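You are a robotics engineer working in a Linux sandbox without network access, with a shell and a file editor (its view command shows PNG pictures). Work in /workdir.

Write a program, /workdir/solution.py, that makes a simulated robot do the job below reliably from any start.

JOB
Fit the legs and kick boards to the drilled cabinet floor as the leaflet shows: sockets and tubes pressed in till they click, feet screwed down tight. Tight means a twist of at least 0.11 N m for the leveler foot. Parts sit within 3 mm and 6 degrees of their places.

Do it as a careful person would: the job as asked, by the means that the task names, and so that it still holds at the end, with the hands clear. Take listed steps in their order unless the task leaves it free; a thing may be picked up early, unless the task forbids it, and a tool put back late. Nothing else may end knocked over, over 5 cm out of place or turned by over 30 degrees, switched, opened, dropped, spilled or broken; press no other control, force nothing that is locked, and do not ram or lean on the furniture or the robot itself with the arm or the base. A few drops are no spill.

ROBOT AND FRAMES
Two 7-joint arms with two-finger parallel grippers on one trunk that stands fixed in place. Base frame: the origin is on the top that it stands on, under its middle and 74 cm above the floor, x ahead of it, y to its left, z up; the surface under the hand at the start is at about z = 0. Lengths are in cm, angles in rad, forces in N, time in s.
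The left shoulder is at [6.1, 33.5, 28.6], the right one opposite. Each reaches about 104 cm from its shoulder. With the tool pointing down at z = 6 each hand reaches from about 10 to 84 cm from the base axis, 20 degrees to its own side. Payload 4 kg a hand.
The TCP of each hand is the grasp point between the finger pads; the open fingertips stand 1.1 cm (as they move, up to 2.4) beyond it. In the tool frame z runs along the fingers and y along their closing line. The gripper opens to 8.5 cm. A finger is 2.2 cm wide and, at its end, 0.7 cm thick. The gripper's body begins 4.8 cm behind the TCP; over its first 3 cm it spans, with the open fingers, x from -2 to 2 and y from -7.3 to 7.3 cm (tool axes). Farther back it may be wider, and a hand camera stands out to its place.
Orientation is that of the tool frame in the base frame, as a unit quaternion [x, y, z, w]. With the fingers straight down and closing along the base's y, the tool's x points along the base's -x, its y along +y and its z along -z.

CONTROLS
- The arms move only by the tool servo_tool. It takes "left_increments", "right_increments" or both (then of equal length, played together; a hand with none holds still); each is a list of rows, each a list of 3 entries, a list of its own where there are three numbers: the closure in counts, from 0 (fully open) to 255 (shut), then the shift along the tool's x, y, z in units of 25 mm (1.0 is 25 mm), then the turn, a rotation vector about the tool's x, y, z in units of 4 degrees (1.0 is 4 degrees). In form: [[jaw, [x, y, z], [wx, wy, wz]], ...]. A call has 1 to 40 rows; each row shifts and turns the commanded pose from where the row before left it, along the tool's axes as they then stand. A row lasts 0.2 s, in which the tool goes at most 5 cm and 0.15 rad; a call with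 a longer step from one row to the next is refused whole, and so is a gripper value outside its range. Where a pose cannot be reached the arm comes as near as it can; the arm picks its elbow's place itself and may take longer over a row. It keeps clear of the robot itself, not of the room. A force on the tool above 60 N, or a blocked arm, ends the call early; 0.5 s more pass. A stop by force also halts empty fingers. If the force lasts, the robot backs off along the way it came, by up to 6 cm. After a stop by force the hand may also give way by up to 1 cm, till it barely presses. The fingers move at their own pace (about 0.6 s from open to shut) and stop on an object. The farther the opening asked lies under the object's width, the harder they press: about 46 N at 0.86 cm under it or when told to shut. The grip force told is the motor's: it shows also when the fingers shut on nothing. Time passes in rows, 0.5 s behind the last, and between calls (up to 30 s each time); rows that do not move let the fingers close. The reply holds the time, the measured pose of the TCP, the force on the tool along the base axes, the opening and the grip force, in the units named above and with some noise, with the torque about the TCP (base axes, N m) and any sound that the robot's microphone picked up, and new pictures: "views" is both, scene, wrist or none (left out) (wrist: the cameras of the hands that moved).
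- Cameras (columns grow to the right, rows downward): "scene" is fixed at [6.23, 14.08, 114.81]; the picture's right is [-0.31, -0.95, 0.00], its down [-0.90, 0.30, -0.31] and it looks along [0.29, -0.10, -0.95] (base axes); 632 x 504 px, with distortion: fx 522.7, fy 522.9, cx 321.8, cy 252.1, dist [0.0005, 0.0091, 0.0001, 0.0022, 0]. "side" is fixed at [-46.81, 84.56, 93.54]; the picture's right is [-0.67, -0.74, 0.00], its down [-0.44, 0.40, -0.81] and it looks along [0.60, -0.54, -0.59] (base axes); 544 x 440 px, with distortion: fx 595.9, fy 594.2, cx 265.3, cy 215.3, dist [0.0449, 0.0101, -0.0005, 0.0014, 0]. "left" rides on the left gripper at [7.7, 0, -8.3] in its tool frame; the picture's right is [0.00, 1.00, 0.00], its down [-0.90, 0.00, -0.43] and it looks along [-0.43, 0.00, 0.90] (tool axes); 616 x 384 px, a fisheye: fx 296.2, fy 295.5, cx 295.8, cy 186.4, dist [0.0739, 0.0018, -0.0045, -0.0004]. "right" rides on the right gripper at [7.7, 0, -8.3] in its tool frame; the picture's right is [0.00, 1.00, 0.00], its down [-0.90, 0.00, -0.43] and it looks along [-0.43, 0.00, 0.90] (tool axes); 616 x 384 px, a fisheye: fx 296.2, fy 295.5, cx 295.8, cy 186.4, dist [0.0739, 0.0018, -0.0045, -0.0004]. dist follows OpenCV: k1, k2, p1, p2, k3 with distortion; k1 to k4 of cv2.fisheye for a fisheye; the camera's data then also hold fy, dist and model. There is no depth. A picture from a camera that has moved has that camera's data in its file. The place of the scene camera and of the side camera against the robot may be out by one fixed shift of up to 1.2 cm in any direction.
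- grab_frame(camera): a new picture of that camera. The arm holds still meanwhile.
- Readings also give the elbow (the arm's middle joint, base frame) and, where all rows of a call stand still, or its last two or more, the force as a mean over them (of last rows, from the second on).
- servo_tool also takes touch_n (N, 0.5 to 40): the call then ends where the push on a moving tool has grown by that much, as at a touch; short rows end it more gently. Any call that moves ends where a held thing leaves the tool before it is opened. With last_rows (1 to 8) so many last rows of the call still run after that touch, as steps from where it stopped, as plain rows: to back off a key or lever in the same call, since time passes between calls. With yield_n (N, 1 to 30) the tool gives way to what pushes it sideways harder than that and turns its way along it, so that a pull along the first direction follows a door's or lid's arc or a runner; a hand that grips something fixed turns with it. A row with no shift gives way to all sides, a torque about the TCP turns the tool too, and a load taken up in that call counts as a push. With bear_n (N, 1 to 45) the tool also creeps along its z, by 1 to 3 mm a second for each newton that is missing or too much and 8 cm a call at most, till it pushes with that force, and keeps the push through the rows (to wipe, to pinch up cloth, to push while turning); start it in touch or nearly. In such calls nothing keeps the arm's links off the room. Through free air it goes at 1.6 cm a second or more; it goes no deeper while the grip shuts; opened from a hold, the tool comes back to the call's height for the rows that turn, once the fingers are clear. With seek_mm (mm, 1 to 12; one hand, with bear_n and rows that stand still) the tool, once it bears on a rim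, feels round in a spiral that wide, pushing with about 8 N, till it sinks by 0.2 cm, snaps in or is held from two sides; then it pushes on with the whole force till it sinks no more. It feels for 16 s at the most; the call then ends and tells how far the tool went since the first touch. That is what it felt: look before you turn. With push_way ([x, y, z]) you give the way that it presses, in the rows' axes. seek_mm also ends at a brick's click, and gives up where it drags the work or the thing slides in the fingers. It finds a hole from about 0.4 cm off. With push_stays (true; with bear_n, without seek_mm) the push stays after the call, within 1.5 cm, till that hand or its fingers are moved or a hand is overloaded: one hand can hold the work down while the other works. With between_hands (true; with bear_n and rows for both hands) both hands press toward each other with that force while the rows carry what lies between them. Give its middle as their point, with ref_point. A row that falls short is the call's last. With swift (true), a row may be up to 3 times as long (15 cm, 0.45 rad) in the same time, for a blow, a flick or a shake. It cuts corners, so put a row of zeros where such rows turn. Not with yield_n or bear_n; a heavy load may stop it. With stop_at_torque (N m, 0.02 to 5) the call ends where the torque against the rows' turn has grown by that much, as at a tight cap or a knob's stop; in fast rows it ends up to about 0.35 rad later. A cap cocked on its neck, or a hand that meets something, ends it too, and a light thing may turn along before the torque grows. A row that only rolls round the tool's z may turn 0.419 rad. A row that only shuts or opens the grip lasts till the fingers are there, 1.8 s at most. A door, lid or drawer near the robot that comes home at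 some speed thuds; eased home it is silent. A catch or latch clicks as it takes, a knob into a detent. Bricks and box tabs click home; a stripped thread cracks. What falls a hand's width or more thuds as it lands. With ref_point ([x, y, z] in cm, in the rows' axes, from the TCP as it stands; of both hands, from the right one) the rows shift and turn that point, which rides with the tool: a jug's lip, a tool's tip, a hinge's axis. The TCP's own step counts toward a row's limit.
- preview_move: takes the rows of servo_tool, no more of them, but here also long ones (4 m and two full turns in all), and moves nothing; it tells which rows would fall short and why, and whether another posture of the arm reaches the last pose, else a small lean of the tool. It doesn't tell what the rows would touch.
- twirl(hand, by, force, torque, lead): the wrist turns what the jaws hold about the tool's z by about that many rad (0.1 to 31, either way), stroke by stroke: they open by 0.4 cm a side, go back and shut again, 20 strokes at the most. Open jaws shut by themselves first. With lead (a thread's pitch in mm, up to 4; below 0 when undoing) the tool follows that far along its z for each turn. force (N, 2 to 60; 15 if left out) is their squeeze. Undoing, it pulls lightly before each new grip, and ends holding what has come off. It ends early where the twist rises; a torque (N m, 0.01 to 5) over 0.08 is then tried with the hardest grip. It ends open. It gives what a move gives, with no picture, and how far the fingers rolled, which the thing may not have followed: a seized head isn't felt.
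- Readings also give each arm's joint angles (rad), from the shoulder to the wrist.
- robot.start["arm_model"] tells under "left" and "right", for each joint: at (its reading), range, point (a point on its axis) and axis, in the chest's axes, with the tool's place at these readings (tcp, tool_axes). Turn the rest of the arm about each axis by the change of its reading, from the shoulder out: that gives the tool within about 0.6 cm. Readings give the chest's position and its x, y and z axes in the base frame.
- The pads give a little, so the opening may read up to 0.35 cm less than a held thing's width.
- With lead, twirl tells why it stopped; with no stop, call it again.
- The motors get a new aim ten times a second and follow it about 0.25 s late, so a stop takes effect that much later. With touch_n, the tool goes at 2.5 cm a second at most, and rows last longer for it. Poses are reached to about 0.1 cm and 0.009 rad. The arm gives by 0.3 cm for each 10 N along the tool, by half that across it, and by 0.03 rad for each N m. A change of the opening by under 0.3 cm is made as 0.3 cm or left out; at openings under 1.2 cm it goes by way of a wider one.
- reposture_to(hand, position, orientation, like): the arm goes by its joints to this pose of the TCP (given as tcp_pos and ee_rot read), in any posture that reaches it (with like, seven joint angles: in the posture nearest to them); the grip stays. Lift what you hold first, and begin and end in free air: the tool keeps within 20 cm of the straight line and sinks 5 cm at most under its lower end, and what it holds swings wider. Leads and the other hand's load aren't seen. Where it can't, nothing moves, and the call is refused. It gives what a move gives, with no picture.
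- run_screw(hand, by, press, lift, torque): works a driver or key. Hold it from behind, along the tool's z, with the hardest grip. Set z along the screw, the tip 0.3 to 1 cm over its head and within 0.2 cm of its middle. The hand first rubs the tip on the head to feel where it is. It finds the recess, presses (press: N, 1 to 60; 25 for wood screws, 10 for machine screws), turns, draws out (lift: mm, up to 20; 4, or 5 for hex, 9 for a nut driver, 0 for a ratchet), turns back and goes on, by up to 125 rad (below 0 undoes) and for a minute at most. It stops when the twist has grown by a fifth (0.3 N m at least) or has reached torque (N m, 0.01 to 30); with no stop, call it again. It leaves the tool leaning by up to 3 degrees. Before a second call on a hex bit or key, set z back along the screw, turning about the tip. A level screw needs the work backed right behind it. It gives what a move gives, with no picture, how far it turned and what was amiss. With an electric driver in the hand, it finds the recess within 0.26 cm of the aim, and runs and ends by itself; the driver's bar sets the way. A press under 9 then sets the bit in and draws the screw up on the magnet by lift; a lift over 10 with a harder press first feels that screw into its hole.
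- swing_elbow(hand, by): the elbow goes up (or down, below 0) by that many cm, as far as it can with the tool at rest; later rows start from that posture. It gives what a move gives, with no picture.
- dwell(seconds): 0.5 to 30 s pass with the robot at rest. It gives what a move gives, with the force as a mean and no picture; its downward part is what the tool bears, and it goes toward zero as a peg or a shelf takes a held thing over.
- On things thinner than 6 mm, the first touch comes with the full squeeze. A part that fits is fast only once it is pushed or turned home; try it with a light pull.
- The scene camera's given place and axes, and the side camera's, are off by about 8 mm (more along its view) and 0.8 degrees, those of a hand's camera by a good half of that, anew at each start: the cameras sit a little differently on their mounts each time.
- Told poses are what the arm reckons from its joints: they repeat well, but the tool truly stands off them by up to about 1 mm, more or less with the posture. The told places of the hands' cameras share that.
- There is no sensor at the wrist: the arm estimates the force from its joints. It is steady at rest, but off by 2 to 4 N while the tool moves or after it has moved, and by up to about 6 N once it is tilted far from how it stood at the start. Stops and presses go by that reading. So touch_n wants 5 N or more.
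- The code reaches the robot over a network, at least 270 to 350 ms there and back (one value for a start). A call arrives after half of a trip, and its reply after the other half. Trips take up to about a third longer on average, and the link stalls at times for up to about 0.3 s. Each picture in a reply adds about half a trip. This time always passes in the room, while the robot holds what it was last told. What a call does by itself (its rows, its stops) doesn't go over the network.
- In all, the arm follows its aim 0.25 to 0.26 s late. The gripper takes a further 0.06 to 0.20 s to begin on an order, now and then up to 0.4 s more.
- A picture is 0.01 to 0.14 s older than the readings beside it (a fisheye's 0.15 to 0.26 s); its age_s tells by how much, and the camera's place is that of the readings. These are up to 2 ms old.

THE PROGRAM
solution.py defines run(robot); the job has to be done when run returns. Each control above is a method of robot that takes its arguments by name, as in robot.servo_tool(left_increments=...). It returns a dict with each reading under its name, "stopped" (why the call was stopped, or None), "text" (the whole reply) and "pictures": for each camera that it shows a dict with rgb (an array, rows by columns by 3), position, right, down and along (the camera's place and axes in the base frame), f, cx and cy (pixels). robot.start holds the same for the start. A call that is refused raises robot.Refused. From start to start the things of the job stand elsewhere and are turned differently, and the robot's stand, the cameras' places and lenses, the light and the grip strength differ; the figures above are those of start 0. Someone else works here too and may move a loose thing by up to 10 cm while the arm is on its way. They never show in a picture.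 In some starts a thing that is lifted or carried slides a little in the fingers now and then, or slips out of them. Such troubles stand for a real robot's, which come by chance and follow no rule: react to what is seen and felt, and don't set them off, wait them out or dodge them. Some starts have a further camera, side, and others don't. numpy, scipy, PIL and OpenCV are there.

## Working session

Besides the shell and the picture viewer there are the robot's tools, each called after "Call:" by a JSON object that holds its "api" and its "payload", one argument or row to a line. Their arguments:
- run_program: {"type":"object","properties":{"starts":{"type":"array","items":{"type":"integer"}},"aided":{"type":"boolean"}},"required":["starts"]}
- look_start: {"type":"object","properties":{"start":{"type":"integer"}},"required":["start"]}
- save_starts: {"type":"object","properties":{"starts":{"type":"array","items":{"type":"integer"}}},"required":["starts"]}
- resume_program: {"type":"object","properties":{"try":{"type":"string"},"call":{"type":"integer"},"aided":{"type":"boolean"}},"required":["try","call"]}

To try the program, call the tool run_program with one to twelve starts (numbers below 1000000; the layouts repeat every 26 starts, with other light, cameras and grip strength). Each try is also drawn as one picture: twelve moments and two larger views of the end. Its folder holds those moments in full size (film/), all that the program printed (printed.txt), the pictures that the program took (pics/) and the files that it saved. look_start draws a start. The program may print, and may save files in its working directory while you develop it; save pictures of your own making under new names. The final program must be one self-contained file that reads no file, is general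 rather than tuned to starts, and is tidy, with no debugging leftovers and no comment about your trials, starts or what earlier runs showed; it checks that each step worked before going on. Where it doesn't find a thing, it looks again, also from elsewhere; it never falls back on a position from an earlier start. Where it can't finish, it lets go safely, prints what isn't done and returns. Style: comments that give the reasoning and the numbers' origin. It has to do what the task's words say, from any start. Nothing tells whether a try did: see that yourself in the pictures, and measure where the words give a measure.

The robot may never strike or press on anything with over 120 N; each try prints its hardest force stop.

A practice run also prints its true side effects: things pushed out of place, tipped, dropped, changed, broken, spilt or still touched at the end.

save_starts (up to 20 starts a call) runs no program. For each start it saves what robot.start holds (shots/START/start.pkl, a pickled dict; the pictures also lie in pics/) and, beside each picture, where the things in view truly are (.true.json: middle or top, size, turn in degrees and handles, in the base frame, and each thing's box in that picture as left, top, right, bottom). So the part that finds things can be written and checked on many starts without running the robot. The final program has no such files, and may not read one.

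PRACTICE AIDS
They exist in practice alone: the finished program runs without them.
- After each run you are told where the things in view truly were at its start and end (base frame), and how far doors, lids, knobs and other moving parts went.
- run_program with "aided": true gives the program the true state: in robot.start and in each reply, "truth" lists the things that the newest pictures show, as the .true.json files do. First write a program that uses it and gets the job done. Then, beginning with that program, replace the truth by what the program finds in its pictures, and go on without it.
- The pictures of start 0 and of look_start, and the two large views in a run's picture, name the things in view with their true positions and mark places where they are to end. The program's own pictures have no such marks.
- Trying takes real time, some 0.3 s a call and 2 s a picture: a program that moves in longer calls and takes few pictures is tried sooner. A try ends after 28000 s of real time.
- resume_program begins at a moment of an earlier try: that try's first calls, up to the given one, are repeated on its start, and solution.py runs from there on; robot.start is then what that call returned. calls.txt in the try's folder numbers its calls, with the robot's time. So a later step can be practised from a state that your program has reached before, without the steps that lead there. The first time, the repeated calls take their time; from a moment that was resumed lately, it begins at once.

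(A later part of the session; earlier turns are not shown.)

```bash
cd /workdir && cat src/p4_motion.py src/p5_plan.py
```

```text
# ======================================================================== moving an arm

class Setback(Exception):
    """A step went otherwise than planned; the job looks again and tries anew."""


STILL = [0.0, 0.0, 0.0]
ELBOW_ROOM = 0.12                    # joints are planned this far from their ends
WAY_GAP = 2.5                        # free moves keep this far from all that is known


class Arm:
    """One arm: its readings, its moves, and the ways that it can take between solids."""

    def __init__(self, robot, side):
        self.robot, self.side, self.chain = robot, side, Chain(robot.start, side)
        self.mount = np.eye(4)       # the camera's true pose in the frame of its told one
        self.opening = FULL_OPENING  # as last asked for
        self.load = None             # the thing in the fingers ...
        self.hold = None             # ... its pose in the tool frame ...
        self.grip = None             # ... and the grip that it was taken with
        self.dice = np.random.default_rng(0)
        # Parked, the hand hangs 43 cm up and well out to its own side.
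        self.parked = np.array([0.9 if side == "left" else -0.9, -0.1, 0, 1.55, 0, 1.6, 0]) * self.chain.signs
        self.read(robot.start)
        self.aim = self.tool

    # ---------------------------------------------------------------- calls to the robot

    def read(self, reply):
        self.tool = shift(reply[f"{self.side}_tcp_pos"])
        self.tool[:3, :3] = Rotation.from_quat(reply[f"{self.side}_ee_rot"]).as_matrix()
        self.q = np.array(reply[f"{self.side}_joint angles"])
        self.force = np.array(reply[f"{self.side}_contact_force"])
        self.torque = np.array(reply[f"{self.side}_wrist_torque"])
        self.width = reply[f"{self.side}_gripper_width"]
        self.stopped, self.text = reply.get("stopped"), reply.get("text", "")
        if self.load:
            self.load.pose = self.tool @ self.hold

    def call(self, control, aim, **arguments):
        """Run a control that is meant to end at the aim.

        Rows add to the commanded pose, which the tool follows to 0.1 cm; after a stop or a push
        the robot goes on from where the tool stands.
        """
        try:
            self.read(getattr(self.robot, control)(**arguments))
        except self.robot.Refused as refusal:
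            raise Setback(f"the {self.side} arm refuses a move: {refusal}") from None
        distance, angle = apart(aim, self.tool)
        self.aim = aim if not self.stopped and distance < 0.25 and angle < 0.02 else self.tool
        if self.load and self.width < 0.6:
            kind, self.load.lost, self.load = self.load.kind, True, None
            raise Setback(f"a {kind} has slipped out of the fingers")

    def rows(self, steps, **options):
        """Play steps (poses, each in the frame of the one before) with the opening last asked for."""
        jaw = round(255 * (1 - self.opening / FULL_OPENING))
        for first in range(0, len(steps), 40):
            aim, rows = self.aim, []
            for step in steps[first:first + 40]:
                aim = aim @ step
                rows.append([jaw, (place(step) / 2.5).tolist(),
                             (Rotation.from_matrix(step[:3, :3]).as_rotvec() / (4 * DEG)).tolist()])
            self.call("servo_tool", aim, **{f"{self.side}_increments": rows}, **options)
            if self.stopped:
                break

    def line(self, goal, pace=2.5, **options):
        """Go straight to a pose, by `pace` cm a row; true if nothing stopped the tool."""
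        for _ in range(2):           # the first move after a hard push falls up to 2.4 cm short
            distance, angle = apart(self.aim, goal)
            count = max(1, math.ceil(distance / pace), math.ceil(angle / 0.12))
            poses = [between(self.aim, goal, i / count) for i in range(count + 1)]
            self.rows([inv(a) @ b for a, b in zip(poses, poses[1:])], **options)
            if self.stopped or apart(self.tool, goal)[0] < 0.3:
                break
        return not self.stopped

    def exactly(self, goal):
        """Go to a pose, and once more where the servo leaves more over than it mostly does."""
        self.line(goal, 1.5)
        distance, angle = apart(self.tool, goal)
        if not self.stopped and (distance > 0.12 or angle > 0.012):
            self.line(goal @ inv(self.tool) @ self.aim)

    def rise(self, by, pace=2.0, **options):
        return self.line(shift(by * Z) @ self.aim, pace, **options)

    def bear(self, force, rows, **options):
        """Push straight down with a force, for so many rows."""
        self.rows([np.eye(4)] * rows, bear_n=force, push_way=(-self.tool[2, :3]).tolist(), **options)
        self.aim = self.tool

    def fingers(self, opening):
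        self.opening = opening
        self.rows([np.eye(4)])

    def repose(self, q):
        """Go by the joints, in two legs where the robot would refuse the whole way or has done so.

        It wants the tool near the straight line, and finds no posture where the wrist is straight.
        """
        postures = np.linspace(self.q, q, 15)
        way = place(self.chain.forward(postures)[0])
        along = unit(way[-1] - way[0])
        aside = way - way[0] - np.clip((way - way[0]) @ along, 0, length(way[-1] - way[0]))[:, None] * along
        if length(aside).max() < 16 and way[:, 2].min() > min(way[0, 2], way[-1, 2]) - 3.5:
            goal = self.chain.forward(q)[0]
            try:
                self.call("reposture_to", goal, hand=self.side, position=place(goal).tolist(),
                          orientation=Rotation.from_matrix(goal[:3, :3]).as_quat().tolist(), like=q.tolist())
            except Setback:
                if np.abs(q - self.q).max() < 0.4:
                    raise
            else:
                if self.stopped:
                    raise Setback(f"the {self.side} arm was stopped on its way: {self.stopped}")
                return
        self.repose(max(postures[[7, 5, 9, 3, 11]], key=lambda middle: min(abs(middle[5]), 0.3)))
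        self.repose(q)

    # ---------------------------------------------------------------- room for the arm

    def hand_balls(self, opening=None):
        opening = self.width if opening is None else opening
        return np.vstack([pad_balls(opening), body_balls(opening)])

    def balls(self):
        """Middles and radii of the balls that cover the whole arm as it stands."""
        (links, radii), hand = self.chain.link_balls(self.q), self.hand_balls()
        return np.vstack([links, carry(self.tool, hand[:, :3])]), np.concatenate([radii, hand[:, 3]])

    def solids(self, q):
        """The arm in a posture, as an obstacle to the other one."""
        (links, radii), hand, tool = self.chain.link_balls(q), body_balls(FULL_OPENING), self.chain.forward(q)[0]
        middles, radii = np.vstack([links, carry(tool, hand[:, :3])]), np.concatenate([radii, hand[:, 3]])
        tip = place(tool @ shift([0, 0, -3]))
        return [Solid(shift(middle), np.full(3, radius), True)
                for middle, radius in [*zip(middles[radii > 2.9], radii[radii > 2.9]), (tip, 7.5)]]

    def link_gaps(self, q, solids):
        """The links' gap from the solids, the table and, from the elbow on, the arm's own column."""
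        middles, radii = self.chain.link_balls(q)
        return np.minimum.reduce([gaps(middles[:, 2:], radii[2:], solids),
                                  gaps(middles[:, 5:], radii[5:], COLUMNS[self.side]),
                                  (middles[..., 2] - radii).min(1)])

    def hand_gaps(self, tools, hand, solids):
        """The gap of balls that ride with the tool from the solids, the table and the arm's column."""
        middles = carry(tools, hand[:, :3])
        return np.minimum(gaps(middles, hand[:, 3], solids + COLUMNS[self.side] + [self.shoulder()]),
                          (middles[..., 2] - hand[:, 3]).min(1))

    def shoulder(self):
        return Solid(shift([*self.chain.points[0, :2], 30]), np.array([7.0, 7.0, 7.0]), True)

    def postures(self, tools, solids, start=None):
        """For each tool pose the best joints and their cost (infinite where there are none).

        Dear are: a long way from `start`, a joint near its end, a straight wrist or elbow (where
        the joints race), a wrist bent backward (the way there leads through the straight one),
        a leaning elbow, and links close to something.
        """
        q = self.chain.postures(tools)
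        with np.errstate(invalid="ignore"):
            room, bend = self.chain.room(q), np.minimum(np.abs(q[..., 5]), q[..., 3])
            way = np.abs(q - (self.q if start is None else start)) * [1, 1, 1, 1, 1, 1, 0.5]
            cost = (0.4 * way.max(-1) + 3 * np.maximum(0.4 - room, 0) + 4 * np.maximum(0.6 - bend, 0)
                    + 2.5 * (q[..., 5] < 0) + 0.3 * np.abs(q[..., 2]))
            cost = np.where((room > ELBOW_ROOM) & (bend > 0.25), cost, np.inf)
        some = np.isfinite(cost)
        if some.any():
            gap = self.link_gaps(q[some], solids)
            cost[some] += np.where(gap > 1.0, 0.5 * (3 - gap), np.inf)
        rows, best = np.arange(len(q)), cost.argmin(1)
        return q[rows, best], cost[rows, best]

    def track(self, q, goal, solids):
        """The joints after a straight move of the tool from posture q, or None if it is not to be made."""
        start = self.chain.forward(q)[0]
        distance, angle = apart(start, goal)
        way = [q]
        for share in np.linspace(0, 1, 2 + int(distance / 2 + angle / 0.1))[1:]:
            way.append(self.chain.follow(way[-1], between(start, goal, share)))
        way = np.array(way)
        if (apart(self.chain.forward(way[-1])[0], goal)[0] < 0.05 and self.chain.room(way).min() > 0.05
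                and np.abs(np.diff(way, axis=0)).max() < 0.35 and self.link_gaps(way, solids).min() > 0.5):
            return way[-1]
        return None

    def route(self, goal, solids):
        """Corners of a free way through joint space from here to the goal posture, or None.

        The corners are drawn from the two ends lifted straight up and from random postures between
        them; the shortest chain is checked leg by leg until one is free.
        """
        hand = self.hand_balls()
        if self.load:
            hand = np.vstack([hand, np.c_[carry(self.hold, balls(self.load.kind)),
                                          np.zeros(len(balls(self.load.kind)))]])

        def gap(q):
            tools = self.chain.forward(q)[0]
            lowest = (carry(tools, hand[:, :3])[..., 2] - hand[:, 3]).min(1)
            return np.minimum(self.link_gaps(q, solids), self.hand_gaps(tools, hand, solids)), lowest

        nodes = [self.q, goal]
        for q in (self.q, goal):
            for _ in range(4):
                q = self.chain.follow(q, shift([0, 0, 6]) @ self.chain.forward(q)[0], 5)
                nodes.append(q)
        share = self.dice.random((80, 1))
        nodes += list(nodes[3] + share * (nodes[7] - nodes[3]) + self.dice.normal(0, 0.3, (80, 7)))
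        nodes = np.array(nodes)
        clear, lowest = gap(nodes)
        # Ends that are near something excuse a way as near; low flat things are flown over in any case.
        least, floor = min(WAY_GAP, *(clear[:2] - 0.3)), min(10, *(lowest[:2] - 1))
        good = (clear > least) & (lowest > floor) & (self.chain.room(nodes) > 0.05) & (np.abs(nodes[:, 5]) > 0.25)
        good[:2] = True
        nodes = nodes[good]
        swing = np.abs(nodes[:, None] - nodes).max(-1)
        # A halt costs as much as 0.4 rad. A load is best carried low, where a fall does it no harm.
        cost = swing + 0.4 + (0.02 * (lowest[good, None] + lowest[good]) if self.load else 0)
        checked = set()
        for _ in range(150):
            total, before = dijkstra(cost, indices=1, return_predecessors=True)
            if not np.isfinite(total[0]):
                break
            way = [0]
            while way[-1] != 1:
                way.append(before[way[-1]])
            for a, b in zip(way, way[1:]):
                if (a, b) not in checked:
                    clear, lowest = gap(np.linspace(nodes[a], nodes[b], 3 + int(swing[a, b] / 0.025)))
                    if clear.min() < least or lowest.min() < floor:
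                        cost[a, b] = cost[b, a] = np.inf
                        break
                    checked.add((a, b))
            else:
                return nodes[way[1:]]
        return None

    def travel(self, goal, solids):
        """Take a free way to the goal posture."""
        way = self.route(goal, solids)
        if way is None:
            raise Setback(f"the {self.side} arm finds no free way")
        for q in way:
            self.repose(q)


# ======================================================================== choosing grips

# A grip: tool poses in the part's frame (all round the axis for a round part), the part's width
# there, what speaks against it, and whether it is firm and upright enough to fit the part with.
Grip = namedtuple("Grip", "tools width cost fits")
Stand = namedtuple("Stand", "cost tool q opening")      # one of those poses as an arm can take it
Plan = namedtuple("Plan", "cost arm part grip pick goal put")
LIFT = 7.0                           # parts are approached from, and lifted to, this far above
PICK_PLAYS, PUT_PLAYS = (2.6, 1.4, 0.8), (1.4, 0.8)     # how much wider than a part the fingers open


def grip(point, width, spins, pitch, bite, cost, fits=True, aside=0.0):
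    """Fingers round a point of the part, pitched by degrees, their tips `bite` cm past the point."""
    tool = turn(Y, pitch * DEG) @ DOWN @ shift([aside, 0, bite - tip_reach(width)])
    return Grip(shift(point) @ turn(Z, np.multiply(spins, DEG)) @ tool, width, cost, fits)


@functools.cache
def grips(kind):
    """The ways to hold a kind, the best first."""
    around, both, found = np.arange(0, 360, 15), (-1, 1), []
    if kind == "socket":             # by the collar, the fingertips just short of the flange
        found.append(grip([0, 0, 2.9], 3.7, around, 0, 1.05, 0))
        found += [grip([0, 0, 3.3], 3.7, around, s * pitch, 0.9, 0.5 + pitch / 40)
                  for pitch in (10, 20, 35) for s in both]
    elif kind == "foot":             # by the pad's rim; in the rack the tips cannot go under it
        found += [grip([0, 0, 2.7], 4.8, around, 0, bite, 1.1 - bite) for bite in (1.1, 0.65)]
        found += [grip([0, 0, 2.7], 4.8, around, s * pitch, 0.4, 1 + pitch / 40)
                  for pitch in (10, 20, 35) for s in both]
        found += [grip([0, 0, 2.7], 4.8, around, 0, 0.4, 3, False, 0.7 * s) for s in both]
    elif kind == "tube":
        found += [grip([0, 0, 6.6], 2.8, around, pitch, 1.5, abs(pitch) / 40) for pitch in (0, -25, 25)]
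        # Lying, its axis is 1.4 over the table, and a fingertip's corner may go 1.15 under the axis.
        # Beside a rack (1.4 or 1.8 high) it can only be pinched from above its widest part.
        for pitch, s, z, under in itertools.product(range(45, 136, 15), both, (5.4, 7.6, 1.8), (1.15, 0.6, -0.2, -0.6)):
            if under > 0 or pitch == 90:
                bite = (under - 1.1 * abs(math.cos(pitch * DEG))) / math.sin(pitch * DEG)
                found.append(grip([0, 0, z], 2.8, around, s * pitch, bite,
                                  0.5 + abs(z - 5.4) / 3 + 2 * (1.15 - under), pitch <= 60 and z > 5 and under > 1))
    elif kind == "connector":        # by its top, best with the camera before a channel
        found += [grip([0.4, 0.4, z], 2.6, [spin], pitch, 1.2, abs(pitch) / 40 + z - 8.4 + 0.5 * (spin < 180))
                  for spin in (0, 90, 180, 270) for pitch in (0, -20, 20, -40, 40) for z in (8.4, 8.8)]
    else:                            # boards: across the upper edge, best over the middle
        found += [grip([x, 0, 7.0], 1.2, [spin], pitch, bite, abs(pitch) / 40 + abs(x) / 4 + 1.6 - bite)
                  for spin in (0, 180) for x in (0, -3, 3, -6, 6) for pitch in (0, -20, 20, -40, 40)
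                  for bite in (1.6, 0.0)]
    return sorted(found, key=lambda way: way.cost)


def levelled(thing):
    """A thing's pose; a round one is turned about its axis till its y lies level."""
    up = thing.pose[2, :2]
    if thing.kind not in ROUND or length(up) < 0.01:
        return thing.pose
    return thing.pose @ turn(Z, math.atan2(up[1], up[0]))


def stand(arm, grip, thing, solids, plays, start=None):
    """The best way for an arm to stand in a grip at a thing, or None.

    The hand must get there from above with its fingers open by one of the plays, the first for choice.
    """
    tools = levelled(thing) @ grip.tools
    tools = tools[(tools[:, 2, 2] < -0.3) & (np.abs(tools[:, 2, 1]) < 0.55)]
    near = [solid for solid in solids if solid.distance(thing.middle()[None])[0] < 30]
    if len(tools):
        tools = tools[arm.hand_gaps(tools, pad_balls(grip.width), near) > 0.1]
    if not len(tools):
        return None
    ways = (shift(np.outer([0, 1.5, 3, 5, LIFT], Z))[:, None] @ tools).reshape(-1, 4, 4)

    def gap(hand, solids):
        return arm.hand_gaps(ways, hand, solids).reshape(5, -1).min(0)

    cost, openings = np.full((2, len(tools)), np.inf)
    for i, opening in enumerate(np.minimum(grip.width + np.array(plays), FULL_OPENING)):
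        if np.isinf(cost).any():
            body = gap(body_balls(opening), near)
            free = (np.isinf(cost) & (body > 0.25) & (gap(pad_balls(opening + 0.2), near) > 0.1)
                    & (gap(arm.hand_balls(opening), thing.solids()) > 0))
            cost[free], openings[free] = 0.5 * i + 0.6 * np.maximum(1.8 - body[free], 0), opening
    tools, cost, openings = (values[np.isfinite(cost)] for values in (tools, cost, openings))
    if not len(tools):
        return None
    q, posture_cost = arm.postures(tools, solids, start)
    cost += posture_cost + 1.5 * (1 + tools[:, 2, 2]) + 4 * np.abs(tools[:, 2, 1])      # best upright and level
    for tool in thing.tried:         # a stand that has failed, or its mirror image, would fail again
        cost += 3 * ((length(place(tools) - place(tool)) < 1.5) & (np.abs(tools[:, :3, 1] @ tool[:3, 1]) > 0.9)
                     & (tools[:, :3, 2] @ tool[:3, 2] > 0.98))
    for i in np.argsort(cost)[:3]:
        if np.isfinite(cost[i]) and arm.track(q[i], shift([0, 0, LIFT]) @ tools[i], solids) is not None:
            return Stand(cost[i], tools[i], q[i], openings[i])
    return None


class Planner:
    """Finds the arm and the grip that bring a part to a goal, while all else stays as it is."""

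    def __init__(self, arms, solids):
        """solids(arm, part) gives what is in an arm's way besides that part."""
        self.arms, self.solids, self.stands = arms, functools.cache(solids), {}

    def stand(self, arm, way, thing, part, plays):
        key = arm, id(way), thing, part, plays
        if key not in self.stands:
            self.stands[key] = stand(arm, way, thing, self.solids(arm, part), plays)
        return self.stands[key]

    def best(self, part, start, goals, fitting):
        """The best plan that takes the part from a start to one of the goals (all things of its kind)."""
        best = None
        for way in grips(part.kind):
            if best and best.cost < way.cost + 2:       # picking and putting hardly ever cost less
                break
            for arm in self.arms if way.fits or not fitting else ():
                pick = self.stand(arm, way, start, part, PICK_PLAYS)
                for goal in goals if pick else ():
                    put = self.stand(arm, way, goal, part, PUT_PLAYS)
                    if put and (not best or way.cost + pick.cost + put.cost < best.cost):
                        best = Plan(way.cost + pick.cost + put.cost, arm, part, way, pick, goal, put)
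        return best

    def smoothed(self, plan):
        """The plan with its two postures as much alike as may be, so that the load swings little."""
        solids = self.solids(plan.arm, plan.part)
        put = stand(plan.arm, plan.grip, plan.goal, solids, PUT_PLAYS, plan.pick.q) or plan.put
        pick = stand(plan.arm, plan.grip, plan.part, solids, PICK_PLAYS, put.q) or plan.pick
        return plan._replace(pick=pick, put=put)

    def direct(self, parts, seats):
        """The best plan that fits one of the parts in one of the seats, or None."""
        found = [self.best(part, part, seats, True) for part in parts]
        return min(filter(None, found), key=lambda plan: plan.cost, default=None)

    def staged(self, part, seats, spots):
        """The best plan that sets a part down on one of the spots so that it can be fitted from there."""
        kind, found = part.kind, []
        for tilt in (0,) if kind != "tube" else (0, 90) if part.checked else (90,):
            for spot in spots:
                goals = [Thing(kind, pose) for pose in
                         spun(shift(spot) @ resting(kind, tilt), kind, 8 if tilt or kind not in ROUND else 1)]
                others = self.solids(self.arms[0], part)
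                for goal in goals:
                    points = carry(goal.pose, balls(kind))
                    if gaps(points[None, points[:, 2] > spot[2] + 1], 0, others)[0] > 0.9:
                        first = self.best(part, part, [goal], False)
                        second = first and self.best(part, goal, seats, True)
                        if second:
                            found.append(first._replace(cost=first.cost + second.cost + tilt / 45))
                if len(found) > 2:
                    break
        return min(found, key=lambda plan: plan.cost, default=None)
```

```bash
cd /workdir && cat src/p6_bench.py
```

```text
# ======================================================================== keeping track of the bench

def camera_on(point, bearing, slant, distance):
    """A camera that looks at a point, leaning toward the bearing by `slant` degrees (below 0: away)."""
    return (flat(*point[:2], bearing, point[2]) @ turn(Y, -slant * DEG) @ turn(X, math.pi)
            @ turn(Z, math.pi / 2) @ shift([0, 0, -distance]))


class Bench:
    """What is where, as the hand cameras have seen it."""

    def __init__(self, robot):
        self.robot = robot
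        self.arms = [Arm(robot, "left"), Arm(robot, "right")]
        self.floor, self.furniture, self.parts = None, [], []
        # What is in the way but has no model. At first that is all up to the leaflet's height.
        self.blocks = [box(22, 120, -120, 120, 0, 29)]
        self.bare = None             # a map of where the table is bare
        self.focus = None            # the thing last worked on

    def other(self, arm):
        return self.arms[arm is self.arms[0]]

    def fitted(self, kind=None):
        return [part for part in self.parts if part.seat is not None and kind in (None, part.kind)]

    def loose(self, kind):
        return [part for part in self.parts if part.seat is None and part.kind == kind]

    def things(self, *but):
        return [thing for thing in (self.floor, *self.furniture, *self.parts) if thing and thing not in but]

    def obstacles(self, arm, part=None, parked=False):
        other = self.other(arm)
        return (POST + COLUMNS[other.side] + other.solids(other.parked if parked else other.q)
                + self.blocks + solids_of(self.things(part, arm.load)))

    def cover(self, *but):
        return hiding(self.things(*but))

    def park(self, arm):
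        if np.abs(arm.q - arm.parked).max() > 0.2:
            arm.travel(arm.parked, self.obstacles(arm))

    def go(self, arm, q):
        self.park(self.other(arm))
        arm.travel(q, self.obstacles(arm))

    # ---------------------------------------------------------------- looking

    def look(self, arm):
        return View(self.robot.grab_frame(camera=arm.side)["pictures"][arm.side], arm, self.arms)

    def look_from(self, arms, cameras):
        """A list with a picture from the handiest of the camera poses (the first for choice), if any can be had."""
        tools, ways = np.array(cameras) @ inv(CAMERA), []
        for arm in arms:
            solids = self.obstacles(arm, parked=True)
            q, cost = arm.postures(tools, solids)
            cost[arm.hand_gaps(tools, arm.hand_balls(), solids) < 2] = np.inf
            ways += [(cost[i] + i / len(cost), arm, q[i]) for i in np.flatnonzero(np.isfinite(cost))]
        for _, arm, q in sorted(ways, key=lambda way: way[0])[:3]:
            self.park(self.other(arm))
            if arm.route(q, self.obstacles(arm)) is not None:
                self.go(arm, q)
                return [self.look(arm)]
        return []

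    def sweep(self, arm):
        """Four pictures from 45 cm that cover an arm's half of the bench."""
        side, views = 1 if arm.side == "left" else -1, []
        for x, y, bearing in ((27, 54, 150), (38, 42, 10), (42, 12, -30), (16, 12, -110)):
            views += self.look_from([arm], [camera_on([x, side * y, 45], side * (bearing + more) * DEG, slant, 0)
                                            for slant in (0, 10) for more in (0, -20, 20)])
        return views

    def circle(self, arm):
        """Three pictures of the floor with the hand turned differently, which tell how its camera sits."""
        middle, views = place(self.floor.pose @ shift([0, 0, FLOOR_TOP])), []
        bearing = math.atan2(*(middle - arm.chain.points[0])[1::-1])
        for aside in (-75, 0, 75):
            views += self.look_from([arm], [camera_on(middle, bearing + (aside + more) * DEG, 0, 40) @ shift([0, 3, 0])
                                            for more in (0, 15, -15, 30, -30)])
        return views

    def survey(self):
        """Look over the whole bench, calibrate both hand cameras on the floor, and find everything."""
        for arm in self.arms:        # up and back first: the hands may start just over the leaflet
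            back = unit((arm.chain.points[0] - place(arm.tool)) * [1, 1, 0])
            arm.line(shift(6 * back + max(0, 35 - arm.tool[2, 3]) * Z) @ arm.tool, 4)
        views = []
        for arm in self.arms[::-1]:
            views += self.sweep(arm)
            self.find_floor(views)
            views += self.circle(arm)
            self.find_floor(views)
        self.find_furniture(views)
        self.blocks = []
        self.find_parts(views)

    def find_floor(self, views):
        """Find the cabinet floor wherever it lies; its front is the side with the blue label."""
        mounts, found = {arm: arm.mount for arm in self.arms}, []
        for pose in guesses("floor", np.eye(4), np.arange(0, 180, 5) * DEG, views, [], 2):
            floor = Thing("floor", pose)
            for reach in (14, 5):
                score = fit(floor, views, [], [2, 2, 0, 0, 0, 0.1], reach=reach, mounts=self.arms)
            found.append((score, floor, [arm.mount for arm in self.arms]))
            for arm in self.arms:
                arm.mount = mounts[arm]
        score, floor, mounts = max(found, key=lambda find: find[0], default=(0, None, None))
        if score < 0.4:
            raise Setback("the cabinet floor is not to be seen")
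        for arm, mount in zip(self.arms, mounts):
            arm.mount = mount
        label = [(x, y, FLOOR_TOP) for x in range(-2, 6) for y in (-8, -7, -6, -5)]
        floor.pose = max(spun(floor.pose, "floor", 2),
                         key=lambda pose: shade(carry(pose, label), views, [], lambda view: view.tint("label")))
        self.floor = floor

    def find_furniture(self, views):
        """The racks, and the leaflets of this bench and the next."""
        self.furniture = []
        for kind, yaws, count, flips in (("racks", range(0, 180, 5), 1, 2), ("leaflet", range(-75, 76, 5), 3, 1)):
            for pose in guesses(kind, np.eye(4), np.multiply(yaws, DEG), views, [], count):
                things = [Thing(kind, pose) for pose in spun(pose, kind, flips)]
                for thing, reach in itertools.product(things, (14, 6)):
                    thing.score = fit(thing, views, [], [3, 3, 0, 0, 0, 0.15], reach=reach)
                best = max(things, key=lambda thing: thing.score)
                if best.score > 0.45:
                    self.furniture.append(best)

    def find_parts(self, views):
        """Find the parts that are not known yet."""
        for kinds in (BOARDS, ("connector", *ROUND)):
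            wanted = [kind for kind in kinds for _ in range(len(SEATS[kind]) - len(self.loose(kind) + self.fitted(kind)))]
            self.parts += search(wanted, views, self.things()) if wanted else []
        if self.bare is None:
            self.bare = evidence("table", views, [], [0])[0] - evidence("racks", views, [], [1])[0]

    def refit_floor(self, views):
        """Find the floor, with what is fitted to it, in pictures from close by.

        The fit is free to take up the arm's own error, so that it holds for this hand as it stands.
        """
        floor, riders = self.floor, self.fitted()
        known = flat(*place(floor.pose)[:2], heading(floor.pose))
        for reach, spread in ((8, 0.3), (20, 1.5)):
            self.move_floor(known)
            score = fit(floor, views, self.cover(floor, *riders), [spread, spread, 0.1, 0.003, 0.003, spread / 25],
                        reach=reach, riders=riders)
            if score > 0.45:
                return score
        self.move_floor(known)
        raise Setback("the cabinet floor is not where it was")

    def move_floor(self, pose):
        change = pose @ inv(self.floor.pose)
        for thing in (self.floor, *self.fitted()):
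            thing.pose = change @ thing.pose

    def review(self, point):
        """Look again at a place, and over the whole bench if a part is still missing then."""
        views = []
        for bearing in (0, 120):
            views += self.look_from(self.arms, [camera_on(point * [1, 1, 0], (bearing + more) * DEG, slant, 38)
                                                for slant in (0, -15, 15) for more in (0, 30, -30, 180, 210, 150)])
        for wider in (False, True):
            if wider:
                views += self.sweep(self.arms[1]) + self.sweep(self.arms[0])
            for part in [part for part in self.parts if part.seat is None]:
                seen = [view for view in best_views(part, views, self.cover(part))
                        if view.shows(carry(part.pose, balls(part.kind)), self.cover(part)).mean() > 0.8
                        and length(place(view.pose) - part.middle()) < 60]
                if len(seen) > 1 and not self.refit_part(part, seen):
                    self.parts.remove(part)
            self.find_parts(views)
            if len(self.parts) == sum(map(len, SEATS.values())):
                return

    def refit_part(self, part, views):
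        """Find a loose part near where it was, in pictures from close by; true if it is there."""
        cover = self.cover(part)
        found = settle(part.kind, [part.pose], views, cover, 8)
        if found.score < 0.55:
            found = max(found, settle(part.kind, variants(found), views, cover, 8), key=lambda thing: thing.score)
        part.score = found.score
        if found.score < 0.25:
            return False
        part.pose = found.pose
        if part.kind == "tube":
            self.read_ends(part, views[0])
        return True

    def read_ends(self, tube, view):
        """If an end of the tube shows, turn its pose so that the dark bore is at its top."""
        ring, cover = turn(Z, np.arange(16) * math.pi / 8)[:, :3, 0], self.cover(tube)
        for shown in (tube.pose, tube.pose @ END_OVER):
            end = shown @ shift([0, 0, 9.1])
            if unit(place(view.pose) - place(end)) @ end[:3, 2] > 0.45 and view.shows(carry(end, ring), cover).mean() > 0.6:
                middle, *rim = (shade(carry(end, radius * ring), [view], cover, lambda view: view.light)
                                for radius in (0.4, 1.1, 1.2))
                # The bore is 0.6 to 1.8 darker than the rim, the closed end's middle 0.2 at most.
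                tube.pose, tube.checked = shown if max(rim) - middle > 0.4 else shown @ END_OVER, True
                tube.depth = max(rim) - middle

    def check_ends(self, tube):
        """Look at an end of a lying tube, if a hand camera can get to see one."""
        cover, cameras, ring = self.cover(tube) + POST, [], turn(Z, np.arange(8) * math.pi / 4)[:, :3, 0]
        for slant, more, distance, end in itertools.product((50, 40, 33), (0, -20, 20, -35, 35), (22, 30, 17), (1, 0)):
            out = tube.pose[:3, 2] * (2 * end - 1)
            rim = carry(tube.pose, ring + 9.1 * end * Z)
            camera = camera_on(rim.mean(0), math.atan2(out[1], out[0]) + more * DEG, -slant, distance)
            if -camera[:3, 2] @ out > 0.5 and not any(solid.hides(place(camera), rim).any() for solid in cover):
                cameras.append(camera)
        self.focus = tube
        views = self.look_from(self.arms, cameras) if cameras else []
        if views and not self.refit_part(tube, views):
            self.parts.remove(tube)
            raise Setback("a tube is not where it was")


END_OVER = shift([0, 0, 9.1]) @ turn(Y, math.pi)
```

```bash
cd /workdir && cat src/p7_job.py dev.py
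```

```text
# ======================================================================== the job

ORDER = ("socket", "tube", "long board", "short board", "connector", "foot")
# How far over its seat a part first meets what it goes into or over.
ENTRY = {"socket": 1.2, "tube": 2.5, "long board": 6.2, "short board": 4.8, "connector": 9.0, "foot": 1.6}
# How far over its seat it is let go: a foot lies on the start of its thread, and the connector
# slides down the rest by itself, as one finger is then just over a board.
PROUD = {"connector": 2.4, "foot": 1.2}
PITCH = 0.4                          # of a foot's thread, which has three turns
TOUCH = 6                            # the force reading is off by up to 4 N while the tool moves


class Job(Bench):
    """The leaflet's steps."""

    def run(self):
        self.survey()
        self.assemble()
        self.finish()

    def done(self, kind):
        return sum(part.home for part in self.fitted(kind)) == len(SEATS[kind])

    def assemble(self):
        for kind in ORDER:
            setbacks = 0
            for _ in range(30):
                if self.done(kind) or setbacks > 4:
                    break
                try:
                    self.step(kind)
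                except Setback as trouble:
                    print(f"{trouble}; looking again")
                    setbacks += 1
                    self.recover()
            if not self.done(kind):
                raise Setback(f"not every {kind} is fitted")

    def finish(self):
        for arm in self.arms:
            self.park(arm)

    def step(self, kind):
        for foot in self.fitted("foot"):
            if not foot.home:
                return self.screw(foot)
        for tube in self.loose("tube") if kind == "tube" else ():
            tube.checked |= abs(tube.pose[2, 2]) > 0.5       # a standing one shows its top when it is fetched
            if not tube.checked:
                self.check_ends(tube)
        plan = self.choose(kind)
        if self.fetch(plan):
            if plan.goal.seat is None:
                self.set_down(plan.arm, plan.goal, plan.put)
            else:
                self.insert(plan)

    # ---------------------------------------------------------------- planning

    def seats(self, kind):
        """The free seats of a kind, as things in the poses in which they are let go."""
        free = [seat for seat in SEATS[kind] if not any(part.seat is seat for part in self.parts)]
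        return [Thing(kind, self.floor.pose @ seat @ shift(PROUD.get(kind, 0) * Z), seat) for seat in free]

    def spots(self, part):
        """Places to set a part down: the floor's middle, and bare table in good reach."""
        cells = CELLS[::6, ::6].reshape(-1, 2)
        points = np.c_[cells, np.ones(len(cells))]
        room = np.min([solid.distance(points) for solid in
                       solids_of(self.things(part)) + POST + COLUMNS["left"] + COLUMNS["right"]], 0)
        bare = cv2.erode(self.bare, np.ones((19, 19)))[::6, ::6].ravel() > 0.5
        # With the fingers down, a hand reaches from 28 to 70 cm from its shoulder's axis.
        out = np.array([length(cells - arm.chain.points[0, :2]) for arm in self.arms])
        reach = np.minimum(np.minimum(out - 30, 66 - out), 5).clip(-10)
        worth = np.minimum(room, 10) + reach.max(0) + 0.3 * reach.min(0) - length(points - part.middle()) / 20
        worth[~bare | (room < 5)] = -np.inf
        spots = [place(self.floor.pose @ shift([0, 0, FLOOR_TOP]))]
        while len(spots) < 7 and np.isfinite(worth.max()):
            spots.append(points[worth.argmax()] * [1, 1, 0])
            worth[length(points - spots[-1]) < 12] = -np.inf
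        return spots

    def planner(self):
        return Planner(self.arms, lambda arm, part: self.obstacles(arm, part, parked=True))

    def choose(self, kind):
        planner, parts, seats = self.planner(), self.loose(kind), self.seats(kind)
        plan = planner.direct([part for part in parts if part.checked or kind != "tube"], seats)
        for part in parts:
            plan = plan or planner.staged(part, seats, self.spots(part))
        if not plan:
            raise Setback(f"no hand gets at a {kind}")
        return planner.smoothed(plan)

    def above(self, arm, stand, by):
        """The posture with the tool that far over a stand."""
        q = stand.q
        for share in (0.25, 0.5, 0.75, 1):
            q = arm.chain.follow(q, shift(share * by * Z) @ stand.tool, 4)
        return q

    # ---------------------------------------------------------------- picking up and setting down

    def fetch(self, plan):
        """Pick a part up, after a look at it from close by; false if that calls for a new plan."""
        arm, part = plan.arm, plan.part
        self.focus = part
        arm.fingers(plan.pick.opening)
        self.go(arm, self.above(arm, plan.pick, LIFT))
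        before = part.pose
        if not self.refit_part(part, [self.look(arm)]):
            self.parts.remove(part)
            raise Setback(f"a {part.kind} is not where it was")
        # A round part's spin about its own axis means nothing.
        moved = swung(before, part.pose, part.kind) if part.kind in ROUND else part.pose @ inv(before)
        tool = moved @ plan.pick.tool
        distance, angle = apart(tool, plan.pick.tool)
        if distance > 1.0 or angle > 10 * DEG:
            return False
        arm.exactly(shift(3.5 * Z) @ tool)
        part.tried.append(tool)
        if not arm.rise(-3.5, 0.5, touch_n=TOUCH + 2):
            raise Setback(f"the hand met something on its way to a {part.kind}")
        arm.fingers(0)
        if abs(arm.width - plan.grip.width + 0.1) > 0.4:
            arm.fingers(plan.pick.opening)
            raise Setback(f"the fingers missed a {part.kind}")
        # Closing, the fingers bring the part to their middle and square with their pads.
        arm.load, arm.hold = part, centred(inv(arm.tool) @ part.pose, inv(tool) @ part.pose, part.kind)
        arm.grip = plan.grip
        arm.rise(LIFT)
        return True

    def refit_load(self, arm, view):
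        """See how the load sits in the fingers: it can slide along the pads and turn between them."""
        part = arm.load
        part.score = fit(part, [view], self.cover(part), [0.3, 0.08, 0.15, 0.01, 0.06, 0.01], arm.tool, 10)
        arm.hold = inv(arm.tool) @ part.pose

    def tool_for(self, arm, goal):
        """The tool pose that has the load at a goal."""
        if arm.load.kind in ROUND:
            return swung(arm.load.pose, goal, arm.load.kind) @ arm.tool
        return goal @ inv(arm.hold)

    def set_down(self, arm, goal, stand):
        self.go(arm, self.above(arm, stand, 4))
        self.refit_load(arm, self.look(arm))
        arm.line(shift(1.0 * Z) @ self.tool_for(arm, goal.pose), 1.0, touch_n=TOUCH + 2)
        arm.rise(-1.5, 0.1, touch_n=TOUCH)
        self.let_go(arm, stand.opening)

    def let_go(self, arm, opening):
        arm.load = None
        arm.fingers(opening)
        arm.rise(LIFT)

    # ---------------------------------------------------------------- fitting

    def target(self, kind, seat, view):
        """Where a part is to go, by a picture of the place: the connector where the boards truly meet."""
        self.refit_floor([view])
        pose = self.floor.pose @ seat
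        if kind == "connector":
            boards = [board for board in self.fitted() if board.kind in BOARDS]
            for board in boards:
                fit(board, [view], self.cover(board), [0.1, 0.1, 0.02, 0.003, 0, 0.01], reach=4)
            normals = np.array([board.pose[:2, 1] for board in boards])
            pose[:2, 3] = np.linalg.solve(normals, (normals * [place(board.pose)[:2] for board in boards]).sum(1))
        return pose

    def enter(self, arm, seat):
        """Bring the load into the mouth of its seat; gives the tool pose that has it home.

        Where it lands on the rim, it is lifted, looked at again and tried a little to one side after
        another: dragged over the rim, a long part would turn between the fingers.
        """
        kind, entry = arm.load.kind, ENTRY[arm.load.kind]
        ring = turn(Z, np.array([0, 2, 4, 1, 3, 5]) * math.pi / 3)[:, :3, 0]
        for aside in (0 * Z, 0 * Z, *(0.15 * ring), *(0.3 * ring)):
            view = self.look(arm)
            self.refit_load(arm, view)
            tool = shift(aside) @ self.tool_for(arm, self.target(kind, seat, view))
            arm.exactly(shift((entry + 0.5) * Z) @ tool)
            arm.line(shift((entry - 1.0) * Z) @ tool, 0.15, touch_n=TOUCH)
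            if arm.tool[2, 3] - tool[2, 3] < entry - 0.28:
                return tool
            arm.rise(0.7)
        raise Setback(f"a {kind} does not go in")

    def insert(self, plan):
        arm, part, seat = plan.arm, plan.part, plan.goal.seat
        proud = PROUD.get(part.kind, 0)
        self.go(arm, self.above(arm, plan.put, ENTRY[part.kind] - proud + 2))
        tool = self.enter(arm, seat)
        if not arm.stopped:
            arm.line(shift((proud - 0.4 * (part.kind != "connector")) * Z) @ tool, 0.4, touch_n=TOUCH + 2)
        if part.kind in ("socket", "tube"):
            for force in (35, 45):
                arm.bear(force, 5)
                if "snap" in arm.text:
                    break
            else:
                raise Setback(f"a {part.kind} does not click")
        elif arm.tool[2, 3] - tool[2, 3] > proud + 0.3:
            arm.bear(12, 8)
        part.seat, part.home = seat, part.kind != "foot"
        if part.kind == "foot":
            part.pose = shift(proud * Z) @ self.floor.pose @ seat
            arm.load = None
            if arm.tool[2, 2] < -0.995:
                return self.strokes(arm, part)
        else:
            part.pose = self.floor.pose @ seat
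        self.let_go(arm, plan.put.opening)
        self.refit_floor([self.look(arm)])

    # ---------------------------------------------------------------- screwing

    def arc(self, arm, foot, way):
        """How far the hand can roll about a foot from where it stands, clockwise (way 1) or back (-1)."""
        solids, hand, q = self.obstacles(arm, foot), arm.hand_balls(6.8), arm.q
        for step in range(1, 41):
            tool = rolled(arm.aim, place(foot.pose), way * step * 0.15)
            q = arm.track(q, tool, solids)
            if q is None or arm.chain.room(q) < min(0.15, arm.chain.room(arm.q)) or arm.hand_gaps(tool[None], hand, solids)[0] < 0.3:
                return (step - 1) * 0.15
        return 6.0

    def screw(self, foot):
        way = grips("foot")[0]
        stands = [(stand(arm, way, foot, self.obstacles(arm, foot, parked=True), PICK_PLAYS[1:]), arm) for arm in self.arms]
        found, arm = min((pair for pair in stands if pair[0]), key=lambda pair: pair[0].cost)
        arm.fingers(found.opening)
        self.go(arm, self.above(arm, found, 4))
        before = foot.pose
        self.refit_floor([self.look(arm)])
        arm.line(foot.pose @ inv(before) @ found.tool, 0.5, touch_n=TOUCH + 2)
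        arm.fingers(0)
        self.strokes(arm, foot)

    def strokes(self, arm, foot):
        """Screw down the foot that the fingers hold."""
        for _ in range(8):
            angle, start = self.arc(arm, foot, 1), arm.aim
            count = max(1, math.ceil(angle / 0.14))
            poses = [shift(-PITCH * a / (2 * math.pi) * Z) @ rolled(start, place(foot.pose), a) for a in np.linspace(0, angle, count + 1)]
            arm.rows([inv(a) @ b for a, b in zip(poses, poses[1:])], stop_at_torque=0.25)
            foot.pose = shift((arm.tool[2, 3] - start[2, 3]) * Z) @ foot.pose
            stopped = arm.stopped
            arm.rows([np.eye(4)] * 3)
            arm.fingers(6.6)
            arm.rows([np.eye(4)] * 3)
            if stopped:
                break
            angle, start = self.arc(arm, foot, -1), arm.aim
            poses = [rolled(start, place(foot.pose), -a) for a in np.linspace(0, angle, max(1, math.ceil(angle / 0.14)) + 1)]
            arm.rows([inv(a) @ b for a, b in zip(poses, poses[1:])])
            arm.fingers(0)
        foot.home = True
        arm.rise(LIFT)
        self.refit_floor([self.look(arm)])

    # ---------------------------------------------------------------- after a setback

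    def recover(self):
        """Get the hands free and clear, then see how things stand."""
        for arm in self.arms:
            if arm.tool[2, 3] < 30:
                arm.rise(4)
            if arm.load:
                self.put_away(arm)
        self.parts = [part for part in self.parts if not part.lost]
        self.review(self.focus.middle())

    def put_away(self, arm):
        """Set the load down anywhere that the hand can, as it holds it."""
        part, planner = arm.load, self.planner()
        for spot in self.spots(part)[1:]:
            for tilt in (0, 90) if part.kind == "tube" else (0,):
                for pose in spun(shift(spot) @ resting(part.kind, tilt), part.kind, 8):
                    goal = Thing(part.kind, pose)
                    put = planner.stand(arm, arm.grip, goal, part, PUT_PLAYS)
                    if put:
                        return self.set_down(arm, goal, put)
        raise Setback(f"there is no place to set a {part.kind} down")


def rolled(pose, point, angle):
    """A pose turned clockwise, as seen from above, about the upright through a point."""
    return shift(point) @ turn(Z, -angle) @ shift(-point) @ pose


def swung(before, after, kind):
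    """The least motion that brings a round part's axis and middle from one pose to another."""
    axis = np.cross(before[:3, 2], after[:3, 2])
    swing = turn(unit(axis), math.atan2(length(axis), before[:3, 2] @ after[:3, 2]))
    return shift(Thing(kind, after).middle()) @ swing @ shift(-Thing(kind, before).middle())


def centred(measured, planned, kind):
    """A part's pose in the tool frame: along the pads as measured, across them as planned."""
    change = measured @ inv(planned)
    pitch = Rotation.from_matrix(change[:3, :3]).as_rotvec()[1]
    return shift(place(change) * [1, 0, 1]) @ turn(Y, pitch) @ planned


def run(robot):
    Job(robot).run()
# development harness: logs every call, keeps checkpoints and picture states
import sys; sys.path.insert(0,'/workdir')
import core, pickle, traceback, re, time
from core import *
np.set_printoptions(precision=2,suppress=True,linewidth=200)
KIND={'drilled cabinet floor':'floor','long kick board':'long board','short kick board':'short board','corner connector':'connector','leveler socket':'socket','leveler tube':'tube','leveler foot':'foot'}
LOG=open('log.txt','w'); S=dict(n=0,t=0,truth=[],job=None,looks=[],depth=0)
def log(*a): print('  '*S['depth']+' '.join(str(x) for x in a),file=LOG,flush=True)
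def rv(p): return Rotation.from_matrix(p[:3,:3]).as_rotvec()/DEG
class Proxy:
    def __init__(s,r): s.r=r; s.start=r.start; s.Refused=r.Refused
    def __getattr__(s,name):
        def f(**k):
            try: r=getattr(s.r,name)(**k)
            except s.Refused as e: log('REFUSED',name,e); raise
            S['n']+=1; S['t']=r.get('t',S['t']); S['last']=(name,k,r)
            if 'truth' in r and r['truth']: S['truth']=r['truth']
            return r
        return f
def vs(t):
    c=t.middle()
    if t.kind in BOARDS: c=place(t.pose@shift([0,2.35,4.5]))
    if t.kind=='connector': c=place(t.pose@shift([.4,.4,4.5]))
    T=[u for u in S['truth'] if KIND.get(u['name'])==t.kind]
    s='%s %s tilt %.1f sc %.2f'%(t.kind,c,math.acos(np.clip(t.pose[2,2],-1,1))/DEG,t.score)
    if T:
        u=min(T,key=lambda u:length(c-u['centre'])); s+=' ERR %s ttilt %s'%(c-u['centre'],u.get('tilt'))
        if t.kind not in ROUND: s+=' dyaw %.1f'%((heading(t.pose)/DEG-u['yaw']+180)%360-180)
    return s
def wrap(cls,name,before=None,after=None,quiet=False):
    if not hasattr(cls,name): return
    f=getattr(cls,name)
    def g(self,*a,**k):
        x=before(self,*a,**k) if before else None
        if not quiet: log('>',name,*[getattr(v,'side',getattr(v,'kind',v if isinstance(v,(str,int,float)) else '')) for v in a]); S['depth']+=1
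        try:
            r=f(self,*a,**k)
            if after: after(self,r,x,*a,**k)
            return r
        except Setback as e:
            if not getattr(e,'seen',0): log('!! SETBACK',e); e.seen=1
            raise
        finally:
            if not quiet: S['depth']-=1
    setattr(cls,name,g)
def called(arm,r,x,control,aim,**k):
    rows=k.get(arm.side+'_increments',[]); d=inv(arm.tool)@aim
    o={a:b for a,b in k.items() if a not in(arm.side+'_increments','hand','position','orientation','like','push_way')}
    extra=[l for l in arm.text.split('\n') if re.search('heard|slip|reach|felt|went|sank|stopp|twist|left the',l) and 'increments' not in l]
    log('#%d %.0fs %s %s%s %s'%(S['n'],S['t'],arm.side[0].upper(),control[:5],len(rows) or '',o or ''),'at',place(arm.tool),'off',place(aim)-place(arm.tool),rv(aim@inv(arm.tool)).round(1),'F',arm.force.round(1),'T',arm.torque,'w',arm.width,'q',arm.q.round(1) if control[0]=='r' or 'stop_at_torque' in k else '',arm.stopped or '',' | '.join(extra)[:300])
wrap(Arm,'call',after=called,quiet=True)
def looked(job,v,x,arm):
    log('#%d look %d'%(S['n'],len(S['looks'])),arm.side)
    cv2.imwrite('look%03d.png'%len(S['looks']),v.rgb[...,::-1].astype(np.uint8))
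    S['looks'].append(dict(n=S['n'],side=arm.side,picture={k:w for k,w in S['last'][2]['pictures'][arm.side].items() if k!='rgb'},truth=S['truth'],state=state(job)))
    pickle.dump(S['looks'][-1],open('look%03d.pkl'%(len(S['looks'])-1),'wb'))
def state(job):
    r=job.robot; job.robot=None
    for a in job.arms: a.robot=None
    b=pickle.dumps(job); job.robot=r
    for a in job.arms: a.robot=r
    return b
def restore(b,robot=None):
    job=pickle.loads(b); job.robot=robot
    for a in job.arms: a.robot=robot
    for p in job.things():
        for k,v in vars(Thing('tube',None)).items():
            if not hasattr(p,k): setattr(p,k,v if k!='home' else p.seat is not None)
    for p in job.parts:
        if p.seat is not None: p.seat=min(SEATS[p.kind],key=lambda s:length(place(s)-place(p.seat)))
    return job
wrap(Job,'look',after=looked,quiet=True)
def checkpoint(job,*a):
    open('state%04d.pkl'%S['n'],'wb').write(state(job)); log('== checkpoint',S['n'],*a,'t',S['t'],'cpu %.0f'%time.process_time())
wrap(Job,'step',before=checkpoint)
wrap(Job,'survey',after=lambda j,r,x:[log(vs(t)) for t in j.things()])
wrap(Job,'choose',after=lambda j,p,x,*a:log('plan',p.arm.side,'cost %.1f grip %.1f'%(p.cost,p.grip.cost),p.part.middle(),'->',p.goal.middle(),'seat' if p.goal.seat is not None else 'STAGE','z',p.pick.tool[:3,2],p.put.tool[:3,2],'open',p.pick.opening,p.put.opening))
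wrap(Job,'refit_part',after=lambda j,r,x,p,*a:log('part',vs(p),'moved',p.middle()-x),before=lambda j,p,*a:p.middle(),quiet=True)
wrap(Job,'refit_load',after=lambda j,r,x,a,*b:log('load',vs(a.load),'change',place(a.hold@inv(x)),rv(a.hold@inv(x)).round(1)),before=lambda j,a,*b:a.hold,quiet=True)
wrap(Job,'refit_floor',after=lambda j,r,x,*b:log('floor %.2f'%(r or 0),vs(j.floor),'change',place(j.floor.pose)-place(x),rv(j.floor.pose@inv(x))),before=lambda j,*b:j.floor.pose,quiet=True)
wrap(Job,'check_ends'); wrap(Job,'read_ends',after=lambda j,r,x,t,v:log('ends',t.checked,t.__dict__.pop('depth',None),t.pose[:3,2]),quiet=True)
wrap(Job,'review',after=lambda j,r,x,*a:[log(vs(t)) for t in j.things() if t.seat is None and t.kind in SEATS])
wrap(Job,'target',after=lambda j,r,x,k,seat,v:log('target',place(inv(j.floor.pose)@r),*[vs(b) for b in j.fitted() if b.kind in BOARDS]) if k=='connector' else 0,quiet=True)
for n in ('put_away','strokes','fetch','insert','set_down','screw','recover','find_again','finish','verify'): wrap(Job,n)
def main(robot,resume=None,then=None):
    p=Proxy(robot)
    try:
        if resume:
            folder,n=resume; S['n']=n
            job=restore(open('/workdir/runs/%s/state%04d.pkl'%(folder,n),'rb').read(),p)
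            (then or Job.assemble)(job)
        else:
            job=Job(p); (then or Job.run)(job)
    except Exception:
        log(traceback.format_exc()); print(traceback.format_exc()[-600:])
    print('t',S['t'],'calls',S['n'],'cpu %.0f'%time.process_time())
```

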